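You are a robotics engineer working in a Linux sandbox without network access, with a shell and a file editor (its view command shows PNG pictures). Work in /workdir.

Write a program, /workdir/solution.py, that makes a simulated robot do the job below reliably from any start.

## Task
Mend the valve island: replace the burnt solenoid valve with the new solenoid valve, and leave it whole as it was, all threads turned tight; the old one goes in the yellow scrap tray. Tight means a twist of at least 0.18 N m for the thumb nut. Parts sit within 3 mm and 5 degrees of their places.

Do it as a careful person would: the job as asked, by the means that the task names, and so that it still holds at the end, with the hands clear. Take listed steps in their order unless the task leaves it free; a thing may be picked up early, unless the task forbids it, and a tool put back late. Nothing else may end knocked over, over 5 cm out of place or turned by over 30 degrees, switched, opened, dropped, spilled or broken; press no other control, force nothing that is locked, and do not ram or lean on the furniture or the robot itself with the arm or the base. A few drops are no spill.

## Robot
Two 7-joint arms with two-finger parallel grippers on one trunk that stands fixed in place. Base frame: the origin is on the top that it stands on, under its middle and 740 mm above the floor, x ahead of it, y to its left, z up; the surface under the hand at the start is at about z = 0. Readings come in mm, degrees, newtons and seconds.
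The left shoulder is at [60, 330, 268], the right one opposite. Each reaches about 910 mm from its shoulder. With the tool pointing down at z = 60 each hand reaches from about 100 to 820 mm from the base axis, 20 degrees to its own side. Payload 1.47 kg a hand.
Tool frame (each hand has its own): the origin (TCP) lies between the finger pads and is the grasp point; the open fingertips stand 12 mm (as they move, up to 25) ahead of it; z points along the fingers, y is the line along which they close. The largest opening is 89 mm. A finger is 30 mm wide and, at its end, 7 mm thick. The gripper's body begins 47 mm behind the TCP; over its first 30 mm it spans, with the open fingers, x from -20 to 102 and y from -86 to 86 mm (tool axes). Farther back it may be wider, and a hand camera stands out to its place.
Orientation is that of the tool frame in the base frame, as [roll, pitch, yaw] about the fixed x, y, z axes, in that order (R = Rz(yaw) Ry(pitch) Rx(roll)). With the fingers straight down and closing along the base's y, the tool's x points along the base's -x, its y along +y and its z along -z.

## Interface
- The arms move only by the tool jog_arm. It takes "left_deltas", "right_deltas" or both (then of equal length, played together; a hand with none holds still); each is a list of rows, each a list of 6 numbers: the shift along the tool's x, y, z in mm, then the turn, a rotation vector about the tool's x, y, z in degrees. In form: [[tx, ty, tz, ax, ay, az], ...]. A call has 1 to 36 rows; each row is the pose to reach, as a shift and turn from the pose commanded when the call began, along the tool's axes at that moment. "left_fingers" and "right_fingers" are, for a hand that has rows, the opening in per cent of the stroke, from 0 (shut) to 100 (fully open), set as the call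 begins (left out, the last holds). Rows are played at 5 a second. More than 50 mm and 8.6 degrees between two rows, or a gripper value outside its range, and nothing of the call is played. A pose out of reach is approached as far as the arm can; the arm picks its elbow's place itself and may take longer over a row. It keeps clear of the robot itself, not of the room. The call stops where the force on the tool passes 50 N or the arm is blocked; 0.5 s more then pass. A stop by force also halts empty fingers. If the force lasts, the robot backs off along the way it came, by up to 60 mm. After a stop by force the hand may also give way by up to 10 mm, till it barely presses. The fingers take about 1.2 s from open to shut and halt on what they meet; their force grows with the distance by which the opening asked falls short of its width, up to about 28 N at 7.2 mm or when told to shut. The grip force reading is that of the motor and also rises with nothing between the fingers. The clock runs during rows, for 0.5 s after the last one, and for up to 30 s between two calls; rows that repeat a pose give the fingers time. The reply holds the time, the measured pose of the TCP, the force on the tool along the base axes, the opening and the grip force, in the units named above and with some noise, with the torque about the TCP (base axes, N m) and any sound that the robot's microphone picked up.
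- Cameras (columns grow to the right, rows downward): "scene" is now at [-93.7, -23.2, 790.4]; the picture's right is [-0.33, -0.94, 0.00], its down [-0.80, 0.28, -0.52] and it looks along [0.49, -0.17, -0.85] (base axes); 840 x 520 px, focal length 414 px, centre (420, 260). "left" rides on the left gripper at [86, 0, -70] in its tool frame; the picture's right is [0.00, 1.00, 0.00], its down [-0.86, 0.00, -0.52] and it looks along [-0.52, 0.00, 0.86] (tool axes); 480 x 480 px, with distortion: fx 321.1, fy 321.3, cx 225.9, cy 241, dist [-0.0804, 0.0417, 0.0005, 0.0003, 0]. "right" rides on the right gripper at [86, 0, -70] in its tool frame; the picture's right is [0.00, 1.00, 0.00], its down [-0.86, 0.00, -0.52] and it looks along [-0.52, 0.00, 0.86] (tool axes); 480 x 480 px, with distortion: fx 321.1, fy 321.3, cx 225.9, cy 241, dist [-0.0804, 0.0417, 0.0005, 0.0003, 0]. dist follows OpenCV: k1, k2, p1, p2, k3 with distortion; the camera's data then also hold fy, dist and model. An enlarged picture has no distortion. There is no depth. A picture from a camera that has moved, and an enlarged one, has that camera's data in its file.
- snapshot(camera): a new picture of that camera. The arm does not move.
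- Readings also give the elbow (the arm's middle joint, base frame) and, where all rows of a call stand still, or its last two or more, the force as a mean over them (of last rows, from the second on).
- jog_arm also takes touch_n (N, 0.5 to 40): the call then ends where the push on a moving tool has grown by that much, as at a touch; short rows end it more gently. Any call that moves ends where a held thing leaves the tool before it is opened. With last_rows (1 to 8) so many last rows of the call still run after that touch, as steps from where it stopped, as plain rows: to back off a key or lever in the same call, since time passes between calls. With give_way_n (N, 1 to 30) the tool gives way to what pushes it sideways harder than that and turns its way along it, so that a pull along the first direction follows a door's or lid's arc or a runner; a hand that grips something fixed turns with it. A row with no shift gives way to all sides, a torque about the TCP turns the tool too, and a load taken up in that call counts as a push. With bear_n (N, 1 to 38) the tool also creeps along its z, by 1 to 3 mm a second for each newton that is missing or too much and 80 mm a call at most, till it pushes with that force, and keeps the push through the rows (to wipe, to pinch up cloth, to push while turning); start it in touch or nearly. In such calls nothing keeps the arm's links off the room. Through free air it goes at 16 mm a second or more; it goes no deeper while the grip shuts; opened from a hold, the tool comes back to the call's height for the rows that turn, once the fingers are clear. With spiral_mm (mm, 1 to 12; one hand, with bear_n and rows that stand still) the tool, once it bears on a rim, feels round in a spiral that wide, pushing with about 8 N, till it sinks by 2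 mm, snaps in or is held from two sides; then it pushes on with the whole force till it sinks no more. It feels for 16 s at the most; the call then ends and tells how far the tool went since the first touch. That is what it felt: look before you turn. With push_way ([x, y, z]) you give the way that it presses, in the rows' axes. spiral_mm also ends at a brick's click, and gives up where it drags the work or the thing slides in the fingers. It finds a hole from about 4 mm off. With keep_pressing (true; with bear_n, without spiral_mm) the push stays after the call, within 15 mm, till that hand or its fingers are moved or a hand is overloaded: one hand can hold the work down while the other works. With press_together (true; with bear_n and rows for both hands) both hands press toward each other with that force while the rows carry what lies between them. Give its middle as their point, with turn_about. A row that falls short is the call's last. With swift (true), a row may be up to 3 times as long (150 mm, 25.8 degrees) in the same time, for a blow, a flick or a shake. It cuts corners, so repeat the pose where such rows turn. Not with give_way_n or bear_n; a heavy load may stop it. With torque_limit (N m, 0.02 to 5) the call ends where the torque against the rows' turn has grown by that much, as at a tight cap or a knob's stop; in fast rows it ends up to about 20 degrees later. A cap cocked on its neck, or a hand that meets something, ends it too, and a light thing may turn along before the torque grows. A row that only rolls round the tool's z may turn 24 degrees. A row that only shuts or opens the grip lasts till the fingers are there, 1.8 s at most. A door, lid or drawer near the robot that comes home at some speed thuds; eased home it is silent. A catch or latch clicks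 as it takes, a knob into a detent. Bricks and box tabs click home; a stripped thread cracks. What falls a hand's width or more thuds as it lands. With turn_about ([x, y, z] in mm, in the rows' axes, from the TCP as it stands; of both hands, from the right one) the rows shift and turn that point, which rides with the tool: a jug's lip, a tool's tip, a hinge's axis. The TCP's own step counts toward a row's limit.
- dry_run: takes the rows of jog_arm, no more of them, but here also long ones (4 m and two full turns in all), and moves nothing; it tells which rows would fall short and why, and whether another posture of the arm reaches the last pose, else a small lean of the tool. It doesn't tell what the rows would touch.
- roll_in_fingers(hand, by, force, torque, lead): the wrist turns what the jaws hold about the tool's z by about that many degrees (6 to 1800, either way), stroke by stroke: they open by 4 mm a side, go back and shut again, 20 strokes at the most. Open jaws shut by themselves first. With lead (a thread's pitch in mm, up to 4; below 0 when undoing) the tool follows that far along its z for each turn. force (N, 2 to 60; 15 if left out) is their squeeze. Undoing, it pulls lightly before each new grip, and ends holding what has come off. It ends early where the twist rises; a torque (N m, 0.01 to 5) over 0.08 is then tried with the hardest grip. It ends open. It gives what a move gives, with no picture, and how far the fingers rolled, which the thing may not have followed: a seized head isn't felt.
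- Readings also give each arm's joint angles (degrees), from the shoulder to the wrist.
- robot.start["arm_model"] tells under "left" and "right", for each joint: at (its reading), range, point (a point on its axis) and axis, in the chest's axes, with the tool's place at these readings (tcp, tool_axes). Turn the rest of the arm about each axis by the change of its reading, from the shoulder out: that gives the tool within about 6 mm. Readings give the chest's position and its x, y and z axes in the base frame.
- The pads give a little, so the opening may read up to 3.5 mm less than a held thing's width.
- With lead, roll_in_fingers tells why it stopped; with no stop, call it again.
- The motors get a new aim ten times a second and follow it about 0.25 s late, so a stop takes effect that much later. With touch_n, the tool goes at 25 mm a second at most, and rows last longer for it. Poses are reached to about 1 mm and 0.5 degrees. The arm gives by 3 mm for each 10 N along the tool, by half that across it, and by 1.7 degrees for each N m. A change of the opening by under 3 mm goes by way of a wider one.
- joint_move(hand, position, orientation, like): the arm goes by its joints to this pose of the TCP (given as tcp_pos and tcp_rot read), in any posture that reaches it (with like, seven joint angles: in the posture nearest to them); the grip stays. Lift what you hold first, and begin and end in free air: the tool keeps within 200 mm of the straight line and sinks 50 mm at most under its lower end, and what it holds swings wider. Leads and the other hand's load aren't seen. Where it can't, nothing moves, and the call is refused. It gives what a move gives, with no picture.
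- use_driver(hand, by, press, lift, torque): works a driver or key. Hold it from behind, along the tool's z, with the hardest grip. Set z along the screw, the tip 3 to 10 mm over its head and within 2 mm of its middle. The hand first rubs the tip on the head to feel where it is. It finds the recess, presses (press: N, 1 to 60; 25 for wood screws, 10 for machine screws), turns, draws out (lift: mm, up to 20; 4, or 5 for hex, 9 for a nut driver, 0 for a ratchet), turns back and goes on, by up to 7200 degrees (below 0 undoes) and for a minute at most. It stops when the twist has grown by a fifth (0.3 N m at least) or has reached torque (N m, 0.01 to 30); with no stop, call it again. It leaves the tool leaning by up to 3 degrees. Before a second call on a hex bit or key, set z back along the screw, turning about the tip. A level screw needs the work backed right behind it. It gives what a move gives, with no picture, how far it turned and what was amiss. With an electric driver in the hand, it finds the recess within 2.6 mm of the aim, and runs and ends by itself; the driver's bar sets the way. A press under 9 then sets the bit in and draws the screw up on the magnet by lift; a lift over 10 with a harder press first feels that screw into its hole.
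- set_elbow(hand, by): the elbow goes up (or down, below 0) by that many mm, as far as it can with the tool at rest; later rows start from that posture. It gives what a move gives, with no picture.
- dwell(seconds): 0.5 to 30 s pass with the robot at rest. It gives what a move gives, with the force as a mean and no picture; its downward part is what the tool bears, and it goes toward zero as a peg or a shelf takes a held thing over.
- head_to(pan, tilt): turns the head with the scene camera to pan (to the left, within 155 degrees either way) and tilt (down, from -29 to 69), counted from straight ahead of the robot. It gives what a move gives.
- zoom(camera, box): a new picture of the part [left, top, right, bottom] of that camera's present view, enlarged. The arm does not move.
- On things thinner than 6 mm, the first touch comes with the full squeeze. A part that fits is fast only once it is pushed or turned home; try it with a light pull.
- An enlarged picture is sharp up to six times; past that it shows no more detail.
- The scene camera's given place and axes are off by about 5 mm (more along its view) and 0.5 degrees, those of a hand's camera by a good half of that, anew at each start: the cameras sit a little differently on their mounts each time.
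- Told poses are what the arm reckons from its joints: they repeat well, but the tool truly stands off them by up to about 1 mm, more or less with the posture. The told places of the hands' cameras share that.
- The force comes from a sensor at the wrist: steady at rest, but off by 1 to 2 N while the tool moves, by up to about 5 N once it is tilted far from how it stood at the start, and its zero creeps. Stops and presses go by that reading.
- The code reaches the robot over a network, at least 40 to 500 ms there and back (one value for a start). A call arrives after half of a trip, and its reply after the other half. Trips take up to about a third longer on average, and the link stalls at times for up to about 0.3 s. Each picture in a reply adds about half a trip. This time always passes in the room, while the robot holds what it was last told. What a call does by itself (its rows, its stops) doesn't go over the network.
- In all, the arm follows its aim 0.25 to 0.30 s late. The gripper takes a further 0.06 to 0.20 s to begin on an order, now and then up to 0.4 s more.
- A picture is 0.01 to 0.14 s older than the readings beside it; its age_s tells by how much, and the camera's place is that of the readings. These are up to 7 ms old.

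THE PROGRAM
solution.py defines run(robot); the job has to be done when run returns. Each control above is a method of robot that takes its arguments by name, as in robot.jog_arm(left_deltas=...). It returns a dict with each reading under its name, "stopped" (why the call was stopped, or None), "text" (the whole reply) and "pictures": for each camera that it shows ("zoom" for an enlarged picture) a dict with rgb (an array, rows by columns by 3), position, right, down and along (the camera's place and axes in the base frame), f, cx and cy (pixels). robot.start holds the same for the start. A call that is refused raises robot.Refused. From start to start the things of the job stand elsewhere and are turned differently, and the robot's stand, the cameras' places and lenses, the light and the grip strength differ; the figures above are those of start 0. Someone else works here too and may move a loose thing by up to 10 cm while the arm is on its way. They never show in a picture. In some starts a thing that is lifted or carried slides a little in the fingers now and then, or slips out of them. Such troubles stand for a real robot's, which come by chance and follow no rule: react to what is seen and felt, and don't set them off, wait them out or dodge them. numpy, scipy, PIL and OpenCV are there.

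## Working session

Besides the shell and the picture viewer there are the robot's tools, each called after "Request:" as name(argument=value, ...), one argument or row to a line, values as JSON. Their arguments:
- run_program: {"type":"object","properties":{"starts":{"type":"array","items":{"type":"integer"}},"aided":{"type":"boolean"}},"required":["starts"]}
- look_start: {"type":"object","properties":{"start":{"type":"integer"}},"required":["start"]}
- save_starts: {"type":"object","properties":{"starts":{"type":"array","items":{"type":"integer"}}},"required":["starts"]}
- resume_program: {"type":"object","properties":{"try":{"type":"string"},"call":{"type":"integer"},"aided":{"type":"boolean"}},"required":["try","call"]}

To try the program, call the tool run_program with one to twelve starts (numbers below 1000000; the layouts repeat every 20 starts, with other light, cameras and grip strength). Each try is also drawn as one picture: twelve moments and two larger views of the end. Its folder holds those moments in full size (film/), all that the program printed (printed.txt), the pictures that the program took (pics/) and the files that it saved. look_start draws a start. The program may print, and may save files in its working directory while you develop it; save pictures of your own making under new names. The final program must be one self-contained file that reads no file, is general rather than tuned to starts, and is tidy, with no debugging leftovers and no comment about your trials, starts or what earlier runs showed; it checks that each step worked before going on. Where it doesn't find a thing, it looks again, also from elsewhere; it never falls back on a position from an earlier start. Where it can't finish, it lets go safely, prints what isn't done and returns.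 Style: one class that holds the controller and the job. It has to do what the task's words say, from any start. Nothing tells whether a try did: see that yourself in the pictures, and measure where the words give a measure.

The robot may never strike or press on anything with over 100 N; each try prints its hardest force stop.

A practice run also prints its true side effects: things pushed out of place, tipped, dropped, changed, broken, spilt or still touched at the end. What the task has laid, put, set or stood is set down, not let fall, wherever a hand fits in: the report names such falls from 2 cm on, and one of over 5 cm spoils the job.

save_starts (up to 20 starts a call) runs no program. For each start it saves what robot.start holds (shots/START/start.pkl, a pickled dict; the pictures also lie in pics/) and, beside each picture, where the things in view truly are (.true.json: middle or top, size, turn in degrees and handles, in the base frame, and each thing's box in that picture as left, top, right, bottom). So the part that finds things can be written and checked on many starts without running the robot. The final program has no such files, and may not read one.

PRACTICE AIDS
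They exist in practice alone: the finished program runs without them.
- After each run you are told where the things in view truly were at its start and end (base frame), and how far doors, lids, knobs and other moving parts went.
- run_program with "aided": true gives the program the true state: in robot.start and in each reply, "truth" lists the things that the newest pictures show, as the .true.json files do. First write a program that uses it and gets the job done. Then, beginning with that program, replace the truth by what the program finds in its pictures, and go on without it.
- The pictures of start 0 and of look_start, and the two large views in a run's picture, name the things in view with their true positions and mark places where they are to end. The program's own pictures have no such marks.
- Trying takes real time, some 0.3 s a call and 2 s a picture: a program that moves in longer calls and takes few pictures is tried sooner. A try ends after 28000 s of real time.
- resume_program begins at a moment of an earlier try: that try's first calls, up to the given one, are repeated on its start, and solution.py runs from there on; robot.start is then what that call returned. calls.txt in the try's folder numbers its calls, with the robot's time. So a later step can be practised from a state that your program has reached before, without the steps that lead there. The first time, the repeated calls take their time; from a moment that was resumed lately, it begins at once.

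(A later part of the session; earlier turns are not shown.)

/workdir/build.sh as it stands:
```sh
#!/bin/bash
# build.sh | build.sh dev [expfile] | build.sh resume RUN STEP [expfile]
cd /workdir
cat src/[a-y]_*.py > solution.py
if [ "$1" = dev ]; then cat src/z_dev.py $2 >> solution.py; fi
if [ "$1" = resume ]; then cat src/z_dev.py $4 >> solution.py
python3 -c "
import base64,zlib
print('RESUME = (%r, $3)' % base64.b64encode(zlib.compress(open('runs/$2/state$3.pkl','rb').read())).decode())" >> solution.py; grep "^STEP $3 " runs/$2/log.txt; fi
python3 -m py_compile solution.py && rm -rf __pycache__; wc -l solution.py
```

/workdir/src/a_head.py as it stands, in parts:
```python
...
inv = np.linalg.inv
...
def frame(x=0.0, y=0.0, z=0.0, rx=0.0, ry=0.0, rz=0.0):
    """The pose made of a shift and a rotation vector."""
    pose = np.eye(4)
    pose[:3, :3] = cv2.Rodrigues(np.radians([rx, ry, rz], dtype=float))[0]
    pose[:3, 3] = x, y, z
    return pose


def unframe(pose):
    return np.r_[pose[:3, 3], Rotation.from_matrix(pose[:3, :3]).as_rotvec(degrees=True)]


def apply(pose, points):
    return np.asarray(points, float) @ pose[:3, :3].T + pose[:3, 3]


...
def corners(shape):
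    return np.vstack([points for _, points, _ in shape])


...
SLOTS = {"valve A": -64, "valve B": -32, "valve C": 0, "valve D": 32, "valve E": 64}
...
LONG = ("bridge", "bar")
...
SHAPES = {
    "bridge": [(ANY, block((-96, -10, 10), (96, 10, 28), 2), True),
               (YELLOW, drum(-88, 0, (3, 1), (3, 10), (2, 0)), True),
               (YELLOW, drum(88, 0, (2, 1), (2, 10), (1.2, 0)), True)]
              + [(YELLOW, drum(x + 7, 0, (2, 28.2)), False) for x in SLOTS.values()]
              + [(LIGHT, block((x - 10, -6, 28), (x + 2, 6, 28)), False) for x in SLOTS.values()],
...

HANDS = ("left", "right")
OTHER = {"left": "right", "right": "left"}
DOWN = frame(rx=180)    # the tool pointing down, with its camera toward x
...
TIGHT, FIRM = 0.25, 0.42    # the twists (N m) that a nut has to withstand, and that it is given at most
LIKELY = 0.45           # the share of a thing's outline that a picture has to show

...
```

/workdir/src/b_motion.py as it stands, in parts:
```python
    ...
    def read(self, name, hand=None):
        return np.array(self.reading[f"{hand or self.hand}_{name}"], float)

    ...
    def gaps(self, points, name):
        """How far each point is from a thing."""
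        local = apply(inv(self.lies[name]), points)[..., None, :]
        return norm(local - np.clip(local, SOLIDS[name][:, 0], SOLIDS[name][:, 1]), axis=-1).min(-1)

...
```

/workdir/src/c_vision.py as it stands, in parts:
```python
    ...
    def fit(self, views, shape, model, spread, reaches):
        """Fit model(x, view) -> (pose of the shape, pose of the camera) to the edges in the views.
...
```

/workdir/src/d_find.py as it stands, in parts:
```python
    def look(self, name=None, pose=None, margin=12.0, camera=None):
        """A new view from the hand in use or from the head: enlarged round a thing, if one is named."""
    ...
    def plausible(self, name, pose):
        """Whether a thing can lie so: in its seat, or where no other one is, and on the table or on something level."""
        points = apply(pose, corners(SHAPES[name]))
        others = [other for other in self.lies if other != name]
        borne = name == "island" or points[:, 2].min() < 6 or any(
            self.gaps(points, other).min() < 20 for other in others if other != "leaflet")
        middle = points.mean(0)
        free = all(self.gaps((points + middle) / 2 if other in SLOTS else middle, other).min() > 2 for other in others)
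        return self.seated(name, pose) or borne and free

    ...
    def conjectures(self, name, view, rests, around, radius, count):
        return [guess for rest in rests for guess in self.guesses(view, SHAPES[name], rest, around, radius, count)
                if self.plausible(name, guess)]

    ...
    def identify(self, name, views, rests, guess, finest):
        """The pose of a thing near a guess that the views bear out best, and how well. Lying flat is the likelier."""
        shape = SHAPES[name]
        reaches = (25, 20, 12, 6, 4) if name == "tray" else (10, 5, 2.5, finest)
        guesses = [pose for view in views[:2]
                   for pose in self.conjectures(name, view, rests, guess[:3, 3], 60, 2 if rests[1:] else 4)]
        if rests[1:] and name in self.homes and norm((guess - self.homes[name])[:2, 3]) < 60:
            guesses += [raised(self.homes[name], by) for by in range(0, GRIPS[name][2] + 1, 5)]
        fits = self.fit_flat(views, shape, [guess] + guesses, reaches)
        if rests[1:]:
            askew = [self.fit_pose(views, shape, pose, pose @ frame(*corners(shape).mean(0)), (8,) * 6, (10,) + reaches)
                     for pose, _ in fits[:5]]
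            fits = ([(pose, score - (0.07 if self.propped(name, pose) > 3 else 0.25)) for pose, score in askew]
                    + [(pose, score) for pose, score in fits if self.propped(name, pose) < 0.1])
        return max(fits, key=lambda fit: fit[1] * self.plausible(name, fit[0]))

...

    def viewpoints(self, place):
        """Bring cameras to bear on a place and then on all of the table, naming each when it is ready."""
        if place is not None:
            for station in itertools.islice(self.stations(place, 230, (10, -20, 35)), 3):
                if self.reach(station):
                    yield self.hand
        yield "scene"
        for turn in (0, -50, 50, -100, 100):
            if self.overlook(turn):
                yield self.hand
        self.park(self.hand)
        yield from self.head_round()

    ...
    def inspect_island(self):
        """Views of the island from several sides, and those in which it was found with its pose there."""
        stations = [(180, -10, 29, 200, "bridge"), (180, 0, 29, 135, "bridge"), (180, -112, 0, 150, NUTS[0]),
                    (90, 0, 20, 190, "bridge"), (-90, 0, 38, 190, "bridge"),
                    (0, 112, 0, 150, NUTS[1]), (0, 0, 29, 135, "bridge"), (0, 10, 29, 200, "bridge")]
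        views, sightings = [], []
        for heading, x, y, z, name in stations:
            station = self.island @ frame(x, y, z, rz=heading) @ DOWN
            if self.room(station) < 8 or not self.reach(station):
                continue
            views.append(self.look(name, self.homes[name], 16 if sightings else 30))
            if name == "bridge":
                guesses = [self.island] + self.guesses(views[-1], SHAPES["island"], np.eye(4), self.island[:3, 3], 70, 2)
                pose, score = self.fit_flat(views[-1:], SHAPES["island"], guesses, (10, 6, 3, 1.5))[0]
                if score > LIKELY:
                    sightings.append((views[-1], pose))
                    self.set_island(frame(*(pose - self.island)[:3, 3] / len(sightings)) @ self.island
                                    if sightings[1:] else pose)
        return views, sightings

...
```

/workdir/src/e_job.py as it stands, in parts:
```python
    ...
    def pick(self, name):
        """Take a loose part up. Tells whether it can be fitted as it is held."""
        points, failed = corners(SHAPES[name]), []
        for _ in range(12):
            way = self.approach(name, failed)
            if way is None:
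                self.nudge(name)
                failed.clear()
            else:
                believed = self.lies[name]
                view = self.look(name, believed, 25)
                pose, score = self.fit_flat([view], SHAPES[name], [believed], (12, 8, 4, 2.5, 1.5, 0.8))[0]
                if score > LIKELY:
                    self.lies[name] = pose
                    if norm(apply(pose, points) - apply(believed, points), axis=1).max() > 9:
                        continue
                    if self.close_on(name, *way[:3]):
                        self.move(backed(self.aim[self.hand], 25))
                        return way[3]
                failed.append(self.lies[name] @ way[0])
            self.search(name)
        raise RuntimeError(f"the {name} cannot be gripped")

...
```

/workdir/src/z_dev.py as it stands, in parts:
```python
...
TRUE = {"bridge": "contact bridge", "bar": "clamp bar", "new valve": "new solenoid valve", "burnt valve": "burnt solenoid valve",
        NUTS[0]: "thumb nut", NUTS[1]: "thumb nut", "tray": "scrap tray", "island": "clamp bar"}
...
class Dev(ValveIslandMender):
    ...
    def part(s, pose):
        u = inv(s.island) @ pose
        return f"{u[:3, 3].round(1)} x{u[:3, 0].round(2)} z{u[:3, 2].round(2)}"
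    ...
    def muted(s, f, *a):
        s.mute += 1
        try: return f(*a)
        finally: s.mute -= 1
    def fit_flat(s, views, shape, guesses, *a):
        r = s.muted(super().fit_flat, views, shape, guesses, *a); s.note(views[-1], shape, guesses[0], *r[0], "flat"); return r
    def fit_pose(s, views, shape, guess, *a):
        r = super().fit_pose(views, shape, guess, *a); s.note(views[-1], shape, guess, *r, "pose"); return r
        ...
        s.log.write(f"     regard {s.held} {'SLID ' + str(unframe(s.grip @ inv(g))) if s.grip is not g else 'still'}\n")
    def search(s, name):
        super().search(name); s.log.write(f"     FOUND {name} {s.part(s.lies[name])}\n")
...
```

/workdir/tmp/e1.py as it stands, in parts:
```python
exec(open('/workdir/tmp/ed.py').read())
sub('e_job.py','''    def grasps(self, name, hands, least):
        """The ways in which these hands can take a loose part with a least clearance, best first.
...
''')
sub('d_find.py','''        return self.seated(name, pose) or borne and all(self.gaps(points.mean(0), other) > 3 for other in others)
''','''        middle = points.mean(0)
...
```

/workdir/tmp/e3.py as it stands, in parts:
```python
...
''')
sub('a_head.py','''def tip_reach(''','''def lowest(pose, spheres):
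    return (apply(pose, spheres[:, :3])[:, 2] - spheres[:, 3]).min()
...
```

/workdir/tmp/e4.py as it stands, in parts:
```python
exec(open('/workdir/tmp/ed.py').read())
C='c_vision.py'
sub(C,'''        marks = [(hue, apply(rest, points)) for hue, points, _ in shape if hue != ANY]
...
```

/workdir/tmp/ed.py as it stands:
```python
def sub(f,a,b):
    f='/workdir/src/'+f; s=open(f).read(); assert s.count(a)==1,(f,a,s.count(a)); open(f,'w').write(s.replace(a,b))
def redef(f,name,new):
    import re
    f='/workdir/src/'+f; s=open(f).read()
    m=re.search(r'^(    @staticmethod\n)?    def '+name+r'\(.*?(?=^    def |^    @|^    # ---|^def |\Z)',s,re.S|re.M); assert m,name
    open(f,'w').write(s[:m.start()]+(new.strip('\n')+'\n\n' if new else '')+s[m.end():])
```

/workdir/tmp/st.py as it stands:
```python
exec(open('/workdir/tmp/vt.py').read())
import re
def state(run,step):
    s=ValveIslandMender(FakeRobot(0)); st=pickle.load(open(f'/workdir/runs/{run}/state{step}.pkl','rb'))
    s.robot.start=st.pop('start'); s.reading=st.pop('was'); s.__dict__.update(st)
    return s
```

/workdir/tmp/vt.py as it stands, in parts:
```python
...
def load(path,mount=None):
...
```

```bash
cd /workdir && sed -n '407,416p;548,575p' runs/034_start152/log.txt | cut -c1-220; grep -n "STOP.* force" runs/034_start152/log.txt | grep -v "touch_n\|'n':" | cut -c1-250
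```

```text
     DROP (belief) bridge by [22. 13.  0.] -3
#299 t627 pick/approach/reach/swing l  [-23.8 -74.   93.8] h-3.0 t0.1 F[-0.5 -0.4 -0.1] Tz0.0 op32.5 
     grasp bridge left hold[ 0.   0.  38.5] z[ 0. -0. -1.] y[ 0. -1.  0.] w20 gap22 fit True
#300 pick/look left [0, 0, 455, 455]
     flat bridge 0.67 d[-7.1 -7.   0.   0.   0.   2.9] at [-31.5 -80.3   0. ] x[ 1. -0.  0.] z[0. 0. 1.] err[-31.7   0.3   0.1] truetilt0
#301 t628 pick/approach/reach/swing l  [-31.1 -80.5  93.9] h-0.1 t0.1 F[-0.1 -0.6  0.2] Tz-0.01 op32.5 
     grasp bridge left hold[ 0.   0.  38.5] z[ 0. -0. -1.] y[ 0. -1.  0.] w20 gap22 fit True
#302 pick/look left [0, 0, 455, 455]
     flat bridge 0.69 d[-0.1  0.1  0.   0.   0.   0. ] at [-31.6 -80.2   0. ] x[ 1. -0.  0.] z[0. 0. 1.] err[-31.9   0.5   0.1] truetilt0
#303 t630 pick/close_on/move l {'fingers': 47.33} [-31.9 -79.9  93.7] h-0.1 t0.1 F[-0.2 -0.4  0.1] Tz0.0 op42.4 
#398 t894 plug_in/enter l {'bear_n': 8, 'spiral_mm': 6} [-14.5  29.1  99.6] h-1.3 t26.0 F[-2.4 -4.2  9.3] Tz0.16 op19.9 held[29.  0. 15.] tilt4 the left tool went since the first touch: [2.1, 4.5, -3.5]
#399 t897 plug_in/enter/feel l {'touch_n': 32} [-15.   29.   97.8] h-1.4 t27.1 F[-1.8 -3.6  1.3] Tz0.18 op22.0 held[30. -0. 14.] tilt4 stops so far: 1, the hardest at 50 N | STOP9 force 
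#400 t898 plug_in/enter/feel l {'touch_n': 20} [-15.   28.6  98.3] h-1.3 t27.0 F[-1.1 -3.2 -1.7] Tz0.22 op22.0 held[29.  0. 14.] tilt4 stops so far: 1, the hardest at 50 N | STOP4 force 
#401 t899 recover/feel l {'touch_n': 15} [-15.2  28.6  98.3] h-1.3 t27.0 F[-0.6 -2.9 -1.2] Tz0.21 op21.7 held[29.  0. 15.] tilt4 stops so far: 1, the hardest at 50 N | STOP3 force 
#402 t901 recover/fingers l {'fingers': 32.56} [-15.5  29.5  98.5] h-1.3 t27.0 F[-1.8 -2.5  0. ] Tz0.16 op28.3 stops so far: 1, the hardest at 50 N
#403 t903 recover/feel l {'touch_n': 15} [-16.2  29.5 128.6] h-1.3 t27.0 F[-1.5 -2.3 -0.5] Tz0.15 op28.3 stops so far: 1, the hardest at 50 N
#404 t904 recover/fingers l {'fingers': 99.56} [-16.2  29.5 128.5] h-1.3 t27.0 F[-1.5 -2.3 -0.5] Tz0.15 op88.0 stops so far: 1, the hardest at 50 N
#405 t908 recover/search/viewpoints/reach/swing l  [  1.5 -10.7 260.9] h99.9 t10.1 F[-1.3 -0.9  0.2] Tz-0.06 op88.0 stops so far: 1, the hardest at 50 N
#406 recover/search/recognise/look left [0, 0, 480, 480]
     cpu 8.0
#407 recover/search/recognise/look left [47, 56, 354, 363]
     ident1 bridge 0.62 d[-38.7  -2.7 -14.  -87.7  47.9  35. ] at [-9.1 29.4 81.3] x[ 0.99 -0.03 -0.16] z[0.16 0.01 0.99] err[-33.4   2.1  12.2] truetilt4
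     cpu 5.3
#408 t923 recover/search/examine/reach/swing l  [-16.   65.3 247.3] h100.5 t10.0 F[-0.5 -0.5  0.4] Tz-0.01 op88.0 stops so far: 1, the hardest at 50 N
#409 recover/search/examine/look left [52, 31, 383, 362]
#410 t926 recover/search/examine/reach/swing l  [-36.8   5.2 247.1] h-139.4 t9.8 F[-1.2 -1.5 -0.3] Tz0.0 op88.0 stops so far: 1, the hardest at 50 N
#411 recover/search/examine/look left [109, 51, 375, 317]
#412 t932 recover/search/examine/reach/swing l  [ 25.2  16.8 247.4] h-19.3 t9.8 F[-0.9 -0.4 -0.1] Tz-0.04 op88.0 stops so far: 1, the hardest at 50 N
#413 recover/search/examine/look left [49, 12, 370, 334]
     ident3 bridge 0.65 d[  4.4  -1.6 -10.5  -0.9  -5.4   0.6] at [-6.5 27.6 70.2] x[ 1.   -0.01 -0.07] z[0.07 0.03 1.  ] err[-32.1   0.5   1.3] truetilt4
     FOUND bridge [-6.5 27.6 70.2] x[ 1.   -0.01 -0.07] z[0.07 0.03 1.  ]
     cpu 15.3
#414 t951 pick/approach/reach/swing l  [ -4.1  29.9 164. ] h179.2 t4.0 F[-0.9  0.1  0.5] Tz-0.01 op88.0 stops so far: 1, the hardest at 50 N
     grasp bridge left hold[ 0.   0.  38.5] z[ 0.  0. -1.] y[0. 1. 0.] w20 gap14 fit True
#415 pick/look left [0, 0, 444, 444]
     flat bridge 0.65 d[-0.1 -0.3 -0.   0.   0.  -0.2] at [-6.5 27.2 70.2] x[ 1.   -0.02 -0.07] z[0.07 0.03 1.  ] err[-32.2   0.1   1.3] truetilt4
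#416 t953 pick/close_on/move l {'fingers': 37.98} [ -4.1  29.4 163.7] h179.1 t4.1 F[-1.  -0.3  0.3] Tz-0.01 op34.0 stops so far: 1, the hardest at 50 N
#417 t956 pick/close_on/feel l {'touch_n': 6} [ -4.4  27.7 108.3] h179.1 t4.1 F[-1.1 -0.4  0.1] Tz-0.01 op34.0 stops so far: 1, the hardest at 50 N
```

```bash
cd /workdir && cat > tmp/t41.py <<'EOF'
exec(open('/workdir/tmp/st.py').read())
R='runs/034_start152/'
s=state('034_start152',11)
def ld(n):
    w,p=load(R+f'v{n:03d}.pkl'); return w,p
for n in (300,302,415):
    w,p=ld(n); s.lies=p['lies']; believed=s.lies['bridge']; shape=SHAPES['bridge']
    t=time.time()
    others=s.conjectures('bridge',w,[frame(*-believed[:2,3])@believed],believed[:3,3],110,3)
    fits=[s.fit_flat([w],shape,[g],(12,8,4,2.5,1.5,0.8))[0] for g in [believed]+others+[believed@frame(x) for x in (-32,32)]]
    print(n,len(others),time.time()-t)
    for f in fits: print('  ',round(f[1],2),unframe(inv(believed)@f[0]),s.plausible('bridge',f[0]))
ws=[ld(n)[0] for n in (409,411,413)]
for x in (0,-32,32):
    g=believed@frame(x)
    f=s.fit_pose(ws,shape,g,g@frame(*corners(shape).mean(0)),(8,)*6,(10,10,5,2.5,1))
    print(x,round(f[1],2),unframe(inv(s.island)@f[0]),s.plausible('bridge',f[0]))
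EOF
python3 tmp/t41.py
```

```text
300 3 0.3989524841308594
   0.67 [-7.05 -6.98  0.    0.    0.    2.87] True
   0.91 [24.78 -5.38  0.    0.    0.    2.9 ] True
   0.64 [  38.9    -4.68    0.     -0.     -0.   -177.14] True
   0.57 [   7.02   -6.28    0.     -0.     -0.   -177.12] True
   0.52 [-38.95  -8.54   0.     0.     0.     2.78] True
   0.91 [24.78 -5.38  0.    0.    0.    2.9 ] True
302 3 0.39009666442871094
   0.69 [-0.12  0.12  0.    0.    0.    0.  ] True
   0.93 [31.78  0.11 -0.    0.    0.    0.02] True
   0.59 [ 13.96   0.12  -0.     0.     0.   179.97] True
   0.67 [ 45.93   0.1   -0.     0.     0.   179.95] True
   0.57 [-32.09   0.19   0.     0.     0.    -0.1 ] True
   0.93 [31.78  0.12  0.    0.    0.    0.02] True
415 3 0.3613886833190918
   0.65 [-0.07 -0.34 -0.01  0.01  0.01 -0.19] True
   0.31 [ 88.35   1.53   5.89   0.8    0.34 -12.12] True
   0.24 [ 62.54 -10.59   3.85   1.33   0.56 -20.08] True
   0.19 [ -56.61   14.6    -3.34   11.65    4.9  -175.92] True
   0.58 [-32.11  -0.24  -0.01   0.02   0.01  -0.28] True
   0.86 [31.85 -0.41 -0.02  0.01  0.   -0.18] False
0 0.72 [-6.47 27.57 70.21 -1.57  3.8  -0.7 ] True
-32 0.58 [-38.34  28.07  72.22  -1.5    3.66  -0.77] True
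32 0.94 [25.54 27.42 68.17 -0.97  3.56 -0.78] False
```

```bash
cd /workdir; cat >> tmp/t41.py <<'EOF'
g=f[0]; points=apply(g,corners(shape)); middle=points.mean(0)
for o in s.lies:
    if o!='bridge': print(o, s.gaps((points+middle)/2 if o in SLOTS else middle,o).min(), s.gaps(middle,o).min())
EOF
python3 tmp/t41.py | tail -12
```

```text
manifold 49.986698021225365 49.986698021225365
valve A 35.47470463730439 83.59975183118665
valve B 6.536602053551321 51.96967793567744
valve C 7.298942531578618 21.46570155480813
valve E 0.0 26.919855240703203
leaflet 156.38730749018112 156.38730749018112
tray 209.7136555486513 209.7136555486513
burnt valve 263.47448150823294 263.47448150823294
new valve 9.986698021225365 9.986698021225365
bar 22.372473502564027 22.372473502564027
nut at A 129.37599098691686 129.37599098691686
nut at E 72.16166191296293 72.16166191296293
```

```bash
cd /workdir && cat > tmp/e50.py <<'EOF'
exec(open('/workdir/tmp/ed.py').read())
redef('c_vision.py','fit_flat','''
    def fit_flat(self, views, shape, guesses, reaches, doubt=0):
        """Refine poses of a shape that may only have been pushed and turned on its support. The best comes first.

        doubt is by how much it may seem higher or lower, to a camera whose true place is not known.
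        """
        fits = [self.fit_pose(views, shape, guess, frame(*guess[:3, 3]), (10, 10, doubt, 0, 0, 10), reaches)
                for guess in guesses]
        return sorted(fits, key=lambda fit: -fit[1])

    @staticmethod
    def levelled(view, pose, height):
        """A pose shifted to a height along the camera's view, which is where a camera's place errs most."""
        along = view["camera"][:3, 2]
        return frame(*along * (height - pose[2, 3]) / along[2]) @ pose
''')
sub('d_find.py','''                pose, score = self.fit_flat(views[-1:], SHAPES["island"], guesses, (10, 6, 3, 1.5))[0]
                if score > LIKELY:
                    sightings.append((views[-1], pose))
''','''                pose, score = self.fit_flat(views[-1:], SHAPES["island"], guesses, (10, 6, 3, 1.5), DOUBT)[0]
                if score > LIKELY:
                    sightings.append((views[-1], pose))
                    pose = self.levelled(views[-1], pose, 0)
''')
sub('a_head.py','''LIKELY = 0.45 ''','''DOUBT = 5               # how far a hand's camera may sit from its told place
LIKELY = 0.45 ''')
sub('a_head.py','''HANDS = ("left", "right")
''','''def lookalikes(name, pose):
    """The poses in which the bridge's row of lamps looks much as it does in this one."""
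    steps = ((-32, 0), (32, 0), (-18, 180), (14, 180), (46, 180)) if name == "bridge" else ()
    return [pose @ frame(x, rz=turn) for x, turn in steps]


HANDS = ("left", "right")
''')
sub('d_find.py','''        free = all(self.gaps((points + middle) / 2 if other in SLOTS else middle, other).min() > 2 for other in others)
''','''        core = (points + middle) / 2 if name not in LONG else middle
        free = all(self.gaps(core if other in SLOTS else middle, other).min() > 2 for other in others)
''')
sub('d_find.py','''            askew = [self.fit_pose(views, shape, pose, pose @ frame(*corners(shape).mean(0)), (8,) * 6, (10,) + reaches)
                     for pose, _ in fits[:5]]
''','''            askew = [freed(pose) for pose, _ in fits[:5]]
            askew += [freed(pose) for pose in lookalikes(name, max(askew, key=lambda fit: fit[1])[0])]
''')
sub('d_find.py','''        reaches = (25, 20, 12, 6, 4) if name == "tray" else (10, 5, 2.5, finest)
''','''        reaches = (25, 20, 12, 6, 4) if name == "tray" else (10, 5, 2.5, finest)

        def freed(pose):
            return self.fit_pose(views, shape, pose, pose @ frame(*corners(shape).mean(0)), (8,) * 6, (10,) + reaches)

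''')
sub('d_find.py','''    def viewpoints(self, place):''','''    def verify(self, name):
        """From over a loose part, see where it is now. Returns its pose, or None if the picture does not show it."""
        believed = self.lies[name]
        view = self.look(name, believed, 25)
        guesses = ([believed] + lookalikes(name, believed)
                   + self.conjectures(name, view, [frame(*-believed[:2, 3]) @ believed], believed[:3, 3], 110, 3))
        doubt = 0 if self.hand == self.worker else DOUBT
        fits = [self.fit_flat([view], SHAPES[name], [guess], (12, 8, 4, 2.5, 1.5, 0.8), doubt)[0] for guess in guesses]
        pose, score = max(fits, key=lambda fit: fit[1] + 0.1 * (fit is fits[0]))
        return self.levelled(view, pose, believed[2, 3]) if score > LIKELY else None

    def viewpoints(self, place):''')
sub('e_job.py','''                believed = self.lies[name]
                view = self.look(name, believed, 25)
                pose, score = self.fit_flat([view], SHAPES[name], [believed], (12, 8, 4, 2.5, 1.5, 0.8))[0]
                if score > LIKELY:
''','''                believed, pose = self.lies[name], self.verify(name)
                if pose is not None:
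''')
EOF
python3 tmp/e50.py && grep -n "plausible" -A9 src/d_find.py | sed -n 1,14p; grep -h "ident1 island" runs/0[23]*/log.txt | awk '{print $3}' | sort -n | tr '\n' ' '
```

```text
31:    def plausible(self, name, pose):
32-        """Whether a thing can lie so: in its seat, or where no other one is, and on the table or on something level."""
33-        points = apply(pose, corners(SHAPES[name]))
34-        others = [other for other in self.lies if other != name]
35-        borne = name == "island" or points[:, 2].min() < 6 or any(
36-            self.gaps(points, other).min() < 20 for other in others if other != "leaflet")
37-        middle = points.mean(0)
38-        core = (points + middle) / 2 if name not in LONG else middle
39-        free = all(self.gaps(core if other in SLOTS else middle, other).min() > 2 for other in others)
40-        return self.seated(name, pose) or borne and free
--
50:                if self.plausible(name, guess)]
51-
52-    @staticmethod
0.67 0.67 0.77 0.80 0.80 0.84 0.85 0.85 0.85 0.86 0.87 0.87 0.87 0.87 0.87 0.88 0.88 0.88 0.88 0.88 0.89 0.90 0.90 0.90 0.90 0.91 0.91 0.92 0.92 0.92 0.92 0.92 0.92 0.92 0.93 0.93 0.93 0.93 0.93 0.93 0.93 0.94 0.94 0.94 0.94 0.94 0.94 0.94 0.94 0.94 0.94 0.94 
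```

```bash
cd /workdir && cat > tmp/e51.py <<'EOF'
exec(open('/workdir/tmp/ed.py').read())
sub('d_find.py','''        pose, score = max(fits, key=lambda fit: fit[1] + 0.1 * (fit is fits[0]))
        return self.levelled''','''        pose, score = max(fits[:1] + [(pose, score - 0.1) for pose, score in fits[1:]], key=lambda fit: fit[1])
        return self.levelled''')
sub('d_find.py','''core = (points + middle) / 2 if name not in LONG else middle''','''core = middle if name in LONG else (points + middle) / 2''')
sub('z_dev.py','''    def search(s, name):''','''    def verify(s, name):
        b = s.lies[name]; r = s.muted(super().verify, name)
        t = [t for t in (s.last_pic or {}).get("truth") or [] if t["name"] == TRUE.get(name)]
        if r is None: s.log.write(f"     verify {name} NONE\\n"); return r
        c = corners(SHAPES[name]); mid = apply(r, (c.min(0) + c.max(0)) / 2)
        err = min((s.island[:3, :3].T @ (mid - t["centre"]) for t in t), key=norm, default=np.zeros(3)).round(1)
        s.log.write(f"     verify {name} {s.hand} d{unframe(inv(b) @ r).round(1)} at {s.part(r)} err{err}\\n"); return r
    def search(s, name):''')
EOF
python3 tmp/e51.py
cat > tmp/x_survey.py <<'EOF'


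DevBase = Dev
class Dev(DevBase):
    """practice only: the survey alone"""
    def steps(s):
        return super().steps()[:1]
    def fit(s, views, shape, model, spread, reaches):
        r = super().fit(views, shape, model, spread, reaches)
        if len(spread) == 9: s.log.write(f"     CAL {r[1]:.2f} views {len(views)} x {r[0]}\n")
        return r
EOF
./build.sh dev tmp/x_survey.py
```

```text
1604 solution.py
```

Request:
run_program(
  starts=[149,200,201,202,203,204,206,207,208,209,210,211],
  aided=true,
)

```text
start 149: the program ran to its end; ended at 31 s after 27 calls; force stops 0; side effects: none; picture: runs/035_start149/film.png
truly, at the start (base frame, mm): clamp bar middle [274.0, -108.0, 69.0], turned -45.0 degrees; solenoid valve middle [238.0, -54.0, 50.0], turned -45.0 degrees; solenoid valve middle [260.0, -76.0, 50.0], turned -45.0 degrees; solenoid valve middle [283.0, -99.0, 50.0], turned -45.0 degrees; new solenoid valve middle [35.0, 177.0, 25.0], turned 70.0 degrees; solenoid valve middle [328.0, -144.0, 50.0], turned -45.0 degrees; thumb nut middle [195.0, -28.0, 72.0], turned -45.0 degrees; thumb nut middle [354.0, -187.0, 72.0], turned -45.0 degrees; contact bridge middle [295.0, -87.0, 78.0], turned -45.0 degrees; burnt solenoid valve middle [305.0, -122.0, 50.0], turned -45.0 degrees; yellow scrap tray top [502.0, -304.0, 4.0], turned -45.0 degrees; leaflet middle [468.0, 69.0, 133.0], turned -41.0 degrees; scrap tray middle [502.0, -304.0, 15.0], turned -45.0 degrees; valve holder middle [99.0, 99.0, 8.0], turned -45.0 degrees
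truly, at the end (base frame, mm): clamp bar middle [274.0, -108.0, 69.0], turned -45.0 degrees; solenoid valve middle [238.0, -54.0, 50.0], turned -45.0 degrees; solenoid valve middle [260.0, -76.0, 50.0], turned -45.0 degrees; solenoid valve middle [283.0, -99.0, 50.0], turned -45.0 degrees; new solenoid valve middle [35.0, 177.0, 25.0], turned 70.0 degrees; solenoid valve middle [328.0, -144.0, 50.0], turned -45.0 degrees; thumb nut middle [195.0, -28.0, 72.0], turned -45.0 degrees; thumb nut middle [354.0, -187.0, 72.0], turned -45.0 degrees; contact bridge middle [295.0, -87.0, 78.0], turned -45.0 degrees; burnt solenoid valve middle [305.0, -122.0, 50.0], turned -45.0 degrees; yellow scrap tray top [502.0, -304.0, 4.0], turned -45.0 degrees; scrap tray middle [502.0, -304.0, 15.0], turned -45.0 degrees

start 200: the program ran to its end; ended at 30 s after 29 calls; force stops 0; side effects: none; picture: runs/035_start200/film.png
truly, at the start (base frame, mm): clamp bar middle [310.0, -143.0, 69.0], turned -45.0 degrees; solenoid valve middle [273.0, -89.0, 50.0], turned -45.0 degrees; solenoid valve middle [296.0, -112.0, 50.0], turned -45.0 degrees; solenoid valve middle [318.0, -134.0, 50.0], turned -45.0 degrees; new solenoid valve middle [271.0, 51.0, 25.0], turned -10.0 degrees; solenoid valve middle [363.0, -180.0, 50.0], turned -45.0 degrees; thumb nut middle [231.0, -64.0, 72.0], turned -45.0 degrees; thumb nut middle [389.0, -222.0, 72.0], turned -45.0 degrees; contact bridge middle [330.0, -122.0, 78.0], turned -45.0 degrees; burnt solenoid valve middle [341.0, -157.0, 50.0], turned -45.0 degrees; yellow scrap tray top [537.0, -340.0, 4.0], turned -45.0 degrees; leaflet middle [485.0, 79.0, 133.0], turned -44.0 degrees; scrap tray middle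 [537.0, -340.0, 15.0], turned -45.0 degrees
truly, at the end (base frame, mm): clamp bar middle [310.0, -143.0, 69.0], turned -45.0 degrees; solenoid valve middle [273.0, -89.0, 50.0], turned -45.0 degrees; solenoid valve middle [296.0, -112.0, 50.0], turned -45.0 degrees; solenoid valve middle [318.0, -134.0, 50.0], turned -45.0 degrees; new solenoid valve middle [271.0, 51.0, 25.0], turned -10.0 degrees; solenoid valve middle [363.0, -180.0, 50.0], turned -45.0 degrees; thumb nut middle [231.0, -64.0, 72.0], turned -45.0 degrees; thumb nut middle [389.0, -222.0, 72.0], turned -45.0 degrees; contact bridge middle [330.0, -122.0, 78.0], turned -45.0 degrees; burnt solenoid valve middle [341.0, -157.0, 50.0], turned -45.0 degrees; yellow scrap tray top [537.0, -340.0, 4.0], turned -45.0 degrees; valve holder middle [134.0, 64.0, 8.0], turned -45.0 degrees; leaflet middle [485.0, 79.0, 133.0], turned -44.0 degrees

start 201: the program ran to its end; ended at 40 s after 29 calls; force stops 0; side effects: none; picture: runs/035_start201/film.png
truly, at the start (base frame, mm): clamp bar middle [345.0, -178.0, 69.0], turned -45.0 degrees; solenoid valve middle [308.0, -125.0, 50.0], turned -45.0 degrees; solenoid valve middle [331.0, -147.0, 50.0], turned -45.0 degrees; solenoid valve middle [354.0, -170.0, 50.0], turned -45.0 degrees; new solenoid valve middle [267.0, 17.0, 25.0], turned -132.0 degrees; solenoid valve middle [399.0, -215.0, 50.0], turned -45.0 degrees; thumb nut middle [266.0, -99.0, 72.0], turned -45.0 degrees; thumb nut middle [424.0, -257.0, 72.0], turned -45.0 degrees; contact bridge middle [366.0, -158.0, 78.0], turned -45.0 degrees; burnt solenoid valve middle [376.0, -192.0, 50.0], turned -45.0 degrees; yellow scrap tray top [573.0, -375.0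, 4.0], turned -45.0 degrees; leaflet middle [488.0, 59.0, 133.0], turned -40.0 degrees; scrap tray middle [573.0, -375.0, 15.0], turned -45.0 degrees; valve holder middle [170.0, 28.0, 8.0], turned -45.0 degrees
truly, at the end (base frame, mm): clamp bar middle [345.0, -178.0, 69.0], turned -45.0 degrees; solenoid valve middle [308.0, -125.0, 50.0], turned -45.0 degrees; solenoid valve middle [331.0, -147.0, 50.0], turned -45.0 degrees; solenoid valve middle [354.0, -170.0, 50.0], turned -45.0 degrees; new solenoid valve middle [267.0, 17.0, 25.0], turned -132.0 degrees; solenoid valve middle [399.0, -215.0, 50.0], turned -45.0 degrees; thumb nut middle [266.0, -99.0, 72.0], turned -45.0 degrees; thumb nut middle [424.0, -257.0, 72.0], turned -45.0 degrees; contact bridge middle [366.0, -158.0, 78.0], turned -45.0 degrees; burnt solenoid valve middle [376.0, -192.0, 50.0], turned -45.0 degrees; yellow scrap tray top [573.0, -375.0, 4.0], turned -45.0 degrees; valve holder middle [170.0, 28.0, 8.0], turned -45.0 degrees; leaflet middle [488.0, 59.0, 133.0], turned -40.0 degrees

start 202: the program ran to its end; ended at 31 s after 27 calls; force stops 0; side effects: none; picture: runs/035_start202/film.png
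truly, at the start (base frame, mm): clamp bar middle [274.0, -108.0, 69.0], turned -45.0 degrees; solenoid valve middle [238.0, -54.0, 50.0], turned -45.0 degrees; solenoid valve middle [260.0, -76.0, 50.0], turned -45.0 degrees; solenoid valve middle [283.0, -99.0, 50.0], turned -45.0 degrees; new solenoid valve middle [259.0, 80.0, 25.0], turned -108.0 degrees; solenoid valve middle [328.0, -144.0, 50.0], turned -45.0 degrees; thumb nut middle [195.0, -28.0, 72.0], turned -45.0 degrees; thumb nut middle [354.0, -187.0, 72.0], turned -45.0 degrees; contact bridge middle [295.0, -87.0, 78.0], turned -45.0 degrees; burnt solenoid valve middle [305.0, -122.0, 50.0], turned -45.0 degrees; yellow scrap tray top [502.0, -304.0, 4.0], turned -45.0 degrees; leaflet middle [490.0, 61.0, 133.0], turned -43.0 degrees; scrap tray middle [502.0, -304.0, 15.0], turned -45.0 degrees; valve holder middle [99.0, 99.0, 8.0], turned -45.0 degrees
truly, at the end (base frame, mm): clamp bar middle [274.0, -108.0, 69.0], turned -45.0 degrees; solenoid valve middle [238.0, -54.0, 50.0], turned -45.0 degrees; solenoid valve middle [260.0, -76.0, 50.0], turned -45.0 degrees; solenoid valve middle [283.0, -99.0, 50.0], turned -45.0 degrees; new solenoid valve middle [259.0, 80.0, 25.0], turned -108.0 degrees; solenoid valve middle [328.0, -144.0, 50.0], turned -45.0 degrees; thumb nut middle [195.0, -28.0, 72.0], turned -45.0 degrees; thumb nut middle [354.0, -187.0, 72.0], turned -45.0 degrees; contact bridge middle [295.0, -87.0, 78.0], turned -45.0 degrees; burnt solenoid valve middle [305.0, -122.0, 50.0], turned -45.0 degrees; yellow scrap tray top [502.0, -304.0, 4.0], turned -45.0 degrees; scrap tray middle [502.0, -304.0, 15.0], turned -45.0 degrees

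start 203: the program ran to its end; ended at 40 s after 29 calls; force stops 0; side effects: none; picture: runs/035_start203/film.png
truly, at the start (base frame, mm): clamp bar middle [345.0, -108.0, 69.0], turned -45.0 degrees; solenoid valve middle [308.0, -54.0, 50.0], turned -45.0 degrees; solenoid valve middle [331.0, -76.0, 50.0], turned -45.0 degrees; solenoid valve middle [354.0, -99.0, 50.0], turned -45.0 degrees; new solenoid valve middle [266.0, -138.0, 25.0], turned -43.0 degrees; solenoid valve middle [399.0, -144.0, 50.0], turned -45.0 degrees; thumb nut middle [266.0, -28.0, 72.0], turned -45.0 degrees; thumb nut middle [424.0, -187.0, 72.0], turned -45.0 degrees; contact bridge middle [366.0, -87.0, 78.0], turned -45.0 degrees; burnt solenoid valve middle [376.0, -122.0, 50.0], turned -45.0 degrees; yellow scrap tray top [573.0, -304.0, 4.0], turned -45.0 degrees; leaflet middle [593.0, 10.0, 133.0], turned -43.0 degrees; scrap tray middle [573.0, -304.0, 15.0], turned -45.0 degrees; valve holder middle [170.0, 99.0, 8.0], turned -45.0 degrees
truly, at the end (base frame, mm): clamp bar middle [345.0, -108.0, 69.0], turned -45.0 degrees; solenoid valve middle [308.0, -54.0, 50.0], turned -45.0 degrees; solenoid valve middle [331.0, -76.0, 50.0], turned -45.0 degrees; solenoid valve middle [354.0, -99.0, 50.0], turned -45.0 degrees; new solenoid valve middle [266.0, -138.0, 25.0], turned -43.0 degrees; solenoid valve middle [399.0, -144.0, 50.0], turned -45.0 degrees; thumb nut middle [266.0, -28.0, 72.0], turned -45.0 degrees; thumb nut middle [424.0, -187.0, 72.0], turned -45.0 degrees; contact bridge middle [366.0, -87.0, 78.0], turned -45.0 degrees; burnt solenoid valve middle [376.0, -122.0, 50.0], turned -45.0 degrees; yellow scrap tray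 top [573.0, -304.0, 4.0], turned -45.0 degrees; valve holder middle [170.0, 99.0, 8.0], turned -45.0 degrees

start 204: the program ran to its end; ended at 36 s after 29 calls; force stops 0; side effects: none; picture: runs/035_start204/film.png
truly, at the start (base frame, mm): clamp bar middle [345.0, -178.0, 69.0], turned -45.0 degrees; solenoid valve middle [308.0, -125.0, 50.0], turned -45.0 degrees; solenoid valve middle [331.0, -147.0, 50.0], turned -45.0 degrees; solenoid valve middle [354.0, -170.0, 50.0], turned -45.0 degrees; new solenoid valve middle [221.0, 115.0, 25.0], turned -151.0 degrees; solenoid valve middle [399.0, -215.0, 50.0], turned -45.0 degrees; thumb nut middle [266.0, -99.0, 72.0], turned -45.0 degrees; thumb nut middle [424.0, -257.0, 72.0], turned -45.0 degrees; contact bridge middle [366.0, -158.0, 78.0], turned -45.0 degrees; burnt solenoid valve middle [376.0, -192.0, 50.0], turned -45.0 degrees; yellow scrap tray top [573.0, -375.0, 4.0], turned -45.0 degrees; leaflet middle [498.0, 44.0, 133.0], turned -46.0 degrees; scrap tray middle [573.0, -375.0, 15.0], turned -45.0 degrees; valve holder middle [170.0, 28.0, 8.0], turned -45.0 degrees
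truly, at the end (base frame, mm): clamp bar middle [345.0, -178.0, 69.0], turned -45.0 degrees; solenoid valve middle [308.0, -125.0, 50.0], turned -45.0 degrees; solenoid valve middle [331.0, -147.0, 50.0], turned -45.0 degrees; solenoid valve middle [354.0, -170.0, 50.0], turned -45.0 degrees; new solenoid valve middle [221.0, 115.0, 25.0], turned -151.0 degrees; solenoid valve middle [399.0, -215.0, 50.0], turned -45.0 degrees; thumb nut middle [266.0, -99.0, 72.0], turned -45.0 degrees; thumb nut middle [424.0, -257.0, 72.0], turned -45.0 degrees; contact bridge middle [366.0, -158.0, 78.0], turned -45.0 degrees; burnt solenoid valve middle [376.0, -192.0, 50.0], turned -45.0 degrees; valve holder middle [170.0, 28.0, 8.0], turned -45.0 degrees; leaflet middle [498.0, 44.0, 133.0], turned -46.0 degrees

start 206: the program ran to its end; ended at 33 s after 29 calls; force stops 0; side effects: none; picture: runs/035_start206/film.png
truly, at the start (base frame, mm): clamp bar middle [345.0, -108.0, 69.0], turned -45.0 degrees; solenoid valve middle [308.0, -54.0, 50.0], turned -45.0 degrees; solenoid valve middle [331.0, -76.0, 50.0], turned -45.0 degrees; solenoid valve middle [354.0, -99.0, 50.0], turned -45.0 degrees; new solenoid valve middle [267.0, -149.0, 25.0], turned 14.0 degrees; solenoid valve middle [399.0, -144.0, 50.0], turned -45.0 degrees; thumb nut middle [266.0, -28.0, 72.0], turned -45.0 degrees; thumb nut middle [424.0, -187.0, 72.0], turned -45.0 degrees; contact bridge middle [366.0, -87.0, 78.0], turned -45.0 degrees; burnt solenoid valve middle [376.0, -122.0, 50.0], turned -45.0 degrees; yellow scrap tray top [573.0, -304.0, 4.0], turned -45.0 degrees; leaflet middle [533.0, 40.0, 133.0], turned -46.0 degrees; scrap tray middle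 [573.0, -304.0, 15.0], turned -45.0 degrees; valve holder middle [170.0, 99.0, 8.0], turned -45.0 degrees
truly, at the end (base frame, mm): clamp bar middle [345.0, -108.0, 69.0], turned -45.0 degrees; solenoid valve middle [308.0, -54.0, 50.0], turned -45.0 degrees; solenoid valve middle [331.0, -76.0, 50.0], turned -45.0 degrees; solenoid valve middle [354.0, -99.0, 50.0], turned -45.0 degrees; new solenoid valve middle [267.0, -149.0, 25.0], turned 14.0 degrees; solenoid valve middle [399.0, -144.0, 50.0], turned -45.0 degrees; thumb nut middle [266.0, -28.0, 72.0], turned -45.0 degrees; thumb nut middle [424.0, -187.0, 72.0], turned -45.0 degrees; contact bridge middle [366.0, -87.0, 78.0], turned -45.0 degrees; burnt solenoid valve middle [376.0, -122.0, 50.0], turned -45.0 degrees; yellow scrap tray top [573.0, -304.0, 4.0], turned -45.0 degrees; valve holder middle [170.0, 99.0, 8.0], turned -45.0 degrees

start 207: the program ran to its end; ended at 44 s after 32 calls; force stops 0; side effects: none; picture: runs/035_start207/film.png
truly, at the start (base frame, mm): clamp bar middle [368.0, -220.0, 69.0], turned -90.0 degrees; solenoid valve middle [380.0, -156.0, 50.0], turned -90.0 degrees; solenoid valve middle [380.0, -188.0, 50.0], turned -90.0 degrees; solenoid valve middle [380.0, -220.0, 50.0], turned -90.0 degrees; new solenoid valve middle [277.0, -83.0, 25.0], turned -32.0 degrees; solenoid valve middle [380.0, -284.0, 50.0], turned -90.0 degrees; thumb nut middle [368.0, -108.0, 72.0], turned -90.0 degrees; thumb nut middle [368.0, -332.0, 72.0], turned -90.0 degrees; contact bridge middle [397.0, -220.0, 78.0], turned -90.0 degrees; burnt solenoid valve middle [380.0, -252.0, 50.0], turned -90.0 degrees; yellow scrap tray top [390.0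, -520.0, 4.0], turned -90.0 degrees; leaflet middle [629.0, -117.0, 133.0], turned -98.0 degrees; valve holder middle [390.0, 50.0, 8.0], turned -90.0 degrees; scrap tray middle [390.0, -520.0, 15.0], turned -90.0 degrees
truly, at the end (base frame, mm): clamp bar middle [368.0, -220.0, 69.0], turned -90.0 degrees; solenoid valve middle [380.0, -156.0, 50.0], turned -90.0 degrees; solenoid valve middle [380.0, -188.0, 50.0], turned -90.0 degrees; solenoid valve middle [380.0, -220.0, 50.0], turned -90.0 degrees; new solenoid valve middle [277.0, -83.0, 25.0], turned -32.0 degrees; solenoid valve middle [380.0, -284.0, 50.0], turned -90.0 degrees; thumb nut middle [368.0, -108.0, 72.0], turned -90.0 degrees; thumb nut middle [368.0, -332.0, 72.0], turned -90.0 degrees; contact bridge middle [397.0, -220.0, 78.0], turned -90.0 degrees; burnt solenoid valve middle [380.0, -252.0, 50.0], turned -90.0 degrees; yellow scrap tray top [390.0, -520.0, 4.0], turned -90.0 degrees; valve holder middle [390.0, 50.0, 8.0], turned -90.0 degrees

start 208: the program ran to its end; ended at 38 s after 27 calls; force stops 0; side effects: none; picture: runs/035_start208/film.png
truly, at the start (base frame, mm): clamp bar middle [274.0, -108.0, 69.0], turned -45.0 degrees; solenoid valve middle [238.0, -54.0, 50.0], turned -45.0 degrees; solenoid valve middle [260.0, -76.0, 50.0], turned -45.0 degrees; solenoid valve middle [283.0, -99.0, 50.0], turned -45.0 degrees; new solenoid valve middle [222.0, 107.0, 25.0], turned 153.0 degrees; solenoid valve middle [328.0, -144.0, 50.0], turned -45.0 degrees; thumb nut middle [195.0, -28.0, 72.0], turned -45.0 degrees; thumb nut middle [354.0, -187.0, 72.0], turned -45.0 degrees; contact bridge middle [295.0, -87.0, 78.0], turned -45.0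 degrees; burnt solenoid valve middle [305.0, -122.0, 50.0], turned -45.0 degrees; yellow scrap tray top [502.0, -304.0, 4.0], turned -45.0 degrees; leaflet middle [523.0, 9.0, 133.0], turned -49.0 degrees; scrap tray middle [502.0, -304.0, 15.0], turned -45.0 degrees; valve holder middle [99.0, 99.0, 8.0], turned -45.0 degrees
truly, at the end (base frame, mm): clamp bar middle [274.0, -108.0, 69.0], turned -45.0 degrees; solenoid valve middle [238.0, -54.0, 50.0], turned -45.0 degrees; solenoid valve middle [260.0, -76.0, 50.0], turned -45.0 degrees; solenoid valve middle [283.0, -99.0, 50.0], turned -45.0 degrees; new solenoid valve middle [222.0, 107.0, 25.0], turned 153.0 degrees; solenoid valve middle [328.0, -144.0, 50.0], turned -45.0 degrees; thumb nut middle [195.0, -28.0, 72.0], turned -45.0 degrees; thumb nut middle [354.0, -187.0, 72.0], turned -45.0 degrees; contact bridge middle [295.0, -87.0, 78.0], turned -45.0 degrees; burnt solenoid valve middle [305.0, -122.0, 50.0], turned -45.0 degrees; yellow scrap tray top [502.0, -304.0, 4.0], turned -45.0 degrees; scrap tray middle [502.0, -304.0, 15.0], turned -45.0 degrees; leaflet middle [523.0, 9.0, 133.0], turned -49.0 degrees

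start 209: the program ran to its end; ended at 32 s after 27 calls; force stops 0; side effects: none; picture: runs/035_start209/film.png
truly, at the start (base frame, mm): clamp bar middle [274.0, -108.0, 69.0], turned -45.0 degrees; solenoid valve middle [238.0, -54.0, 50.0], turned -45.0 degrees; solenoid valve middle [260.0, -76.0, 50.0], turned -45.0 degrees; solenoid valve middle [283.0, -99.0, 50.0], turned -45.0 degrees; new solenoid valve middle [35.0, 177.0, 25.0], turned 70.0 degrees; solenoid valve middle [328.0, -144.0, 50.0], turned -45.0 degrees; thumb nut middle [195.0, -28.0, 72.0], turned -45.0 degrees; thumb nut middle [354.0, -187.0, 72.0], turned -45.0 degrees; contact bridge middle [295.0, -87.0, 78.0], turned -45.0 degrees; burnt solenoid valve middle [305.0, -122.0, 50.0], turned -45.0 degrees; yellow scrap tray top [502.0, -304.0, 4.0], turned -45.0 degrees; leaflet middle [468.0, 69.0, 133.0], turned -41.0 degrees; scrap tray middle [502.0, -304.0, 15.0], turned -45.0 degrees
truly, at the end (base frame, mm): clamp bar middle [274.0, -108.0, 69.0], turned -45.0 degrees; solenoid valve middle [238.0, -54.0, 50.0], turned -45.0 degrees; solenoid valve middle [260.0, -76.0, 50.0], turned -45.0 degrees; solenoid valve middle [283.0, -99.0, 50.0], turned -45.0 degrees; new solenoid valve middle [35.0, 177.0, 25.0], turned 70.0 degrees; solenoid valve middle [328.0, -144.0, 50.0], turned -45.0 degrees; thumb nut middle [195.0, -28.0, 72.0], turned -45.0 degrees; thumb nut middle [354.0, -187.0, 72.0], turned -45.0 degrees; contact bridge middle [295.0, -87.0, 78.0], turned -45.0 degrees; burnt solenoid valve middle [305.0, -122.0, 50.0], turned -45.0 degrees; yellow scrap tray top [502.0, -304.0, 4.0], turned -45.0 degrees; scrap tray middle [502.0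, -304.0, 15.0], turned -45.0 degrees

start 210: the program ran to its end; ended at 43 s after 27 calls; force stops 0; side effects: none; picture: runs/035_start210/film.png
truly, at the start (base frame, mm): clamp bar middle [274.0, -108.0, 69.0], turned -45.0 degrees; solenoid valve middle [238.0, -54.0, 50.0], turned -45.0 degrees; solenoid valve middle [260.0, -76.0, 50.0], turned -45.0 degrees; solenoid valve middle [283.0, -99.0, 50.0], turned -45.0 degrees; new solenoid valve middle [143.0, -84.0, 25.0], turned -6.0 degrees; solenoid valve middle [328.0, -144.0, 50.0], turned -45.0 degrees; thumb nut middle [195.0, -28.0, 72.0], turned -45.0 degrees; thumb nut middle [354.0, -187.0, 72.0], turned -45.0 degrees; contact bridge middle [295.0, -87.0, 78.0], turned -45.0 degrees; burnt solenoid valve middle [305.0, -122.0, 50.0], turned -45.0 degrees; yellow scrap tray top [502.0, -304.0, 4.0], turned -45.0 degrees; leaflet middle [469.0, 59.0, 133.0], turned -39.0 degrees; scrap tray middle [502.0, -304.0, 15.0], turned -45.0 degrees
truly, at the end (base frame, mm): clamp bar middle [274.0, -108.0, 69.0], turned -45.0 degrees; solenoid valve middle [238.0, -54.0, 50.0], turned -45.0 degrees; solenoid valve middle [260.0, -76.0, 50.0], turned -45.0 degrees; solenoid valve middle [283.0, -99.0, 50.0], turned -45.0 degrees; new solenoid valve middle [143.0, -84.0, 25.0], turned -6.0 degrees; solenoid valve middle [328.0, -144.0, 50.0], turned -45.0 degrees; thumb nut middle [195.0, -28.0, 72.0], turned -45.0 degrees; thumb nut middle [354.0, -187.0, 72.0], turned -45.0 degrees; contact bridge middle [295.0, -87.0, 78.0], turned -45.0 degrees; burnt solenoid valve middle [305.0, -122.0, 50.0], turned -45.0 degrees; yellow scrap tray top [502.0, -304.0, 4.0], turned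 -45.0 degrees; scrap tray middle [502.0, -304.0, 15.0], turned -45.0 degrees; leaflet middle [469.0, 59.0, 133.0], turned -39.0 degrees

start 211: the program ran to its end; ended at 28 s after 27 calls; force stops 0; side effects: none; picture: runs/035_start211/film.png
truly, at the start (base frame, mm): clamp bar middle [274.0, -108.0, 69.0], turned -45.0 degrees; solenoid valve middle [238.0, -54.0, 50.0], turned -45.0 degrees; solenoid valve middle [260.0, -76.0, 50.0], turned -45.0 degrees; solenoid valve middle [283.0, -99.0, 50.0], turned -45.0 degrees; new solenoid valve middle [212.0, 98.0, 25.0], turned 29.0 degrees; solenoid valve middle [328.0, -144.0, 50.0], turned -45.0 degrees; thumb nut middle [195.0, -28.0, 72.0], turned -45.0 degrees; thumb nut middle [354.0, -187.0, 72.0], turned -45.0 degrees; contact bridge middle [295.0, -87.0, 78.0], turned -45.0 degrees; burnt solenoid valve middle [305.0, -122.0, 50.0], turned -45.0 degrees; yellow scrap tray top [502.0, -304.0, 4.0], turned -45.0 degrees; leaflet middle [492.0, 54.0, 133.0], turned -43.0 degrees; scrap tray middle [502.0, -304.0, 15.0], turned -45.0 degrees; valve holder middle [99.0, 99.0, 8.0], turned -45.0 degrees
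truly, at the end (base frame, mm): clamp bar middle [274.0, -108.0, 69.0], turned -45.0 degrees; solenoid valve middle [238.0, -54.0, 50.0], turned -45.0 degrees; solenoid valve middle [260.0, -76.0, 50.0], turned -45.0 degrees; solenoid valve middle [283.0, -99.0, 50.0], turned -45.0 degrees; new solenoid valve middle [212.0, 98.0, 25.0], turned 29.0 degrees; solenoid valve middle [328.0, -144.0, 50.0], turned -45.0 degrees; thumb nut middle [195.0, -28.0, 72.0], turned -45.0 degrees; thumb nut middle [354.0, -187.0, 72.0], turned -45.0 degrees; contact bridge middle [295.0, -87.0, 78.0], turned -45.0 degrees; burnt solenoid valve middle [305.0, -122.0, 50.0], turned -45.0 degrees; yellow scrap tray top [502.0, -304.0, 4.0], turned -45.0 degrees; scrap tray middle [502.0, -304.0, 15.0], turned -45.0 degrees; leaflet middle [492.0, 54.0, 133.0], turned -43.0 degrees
```

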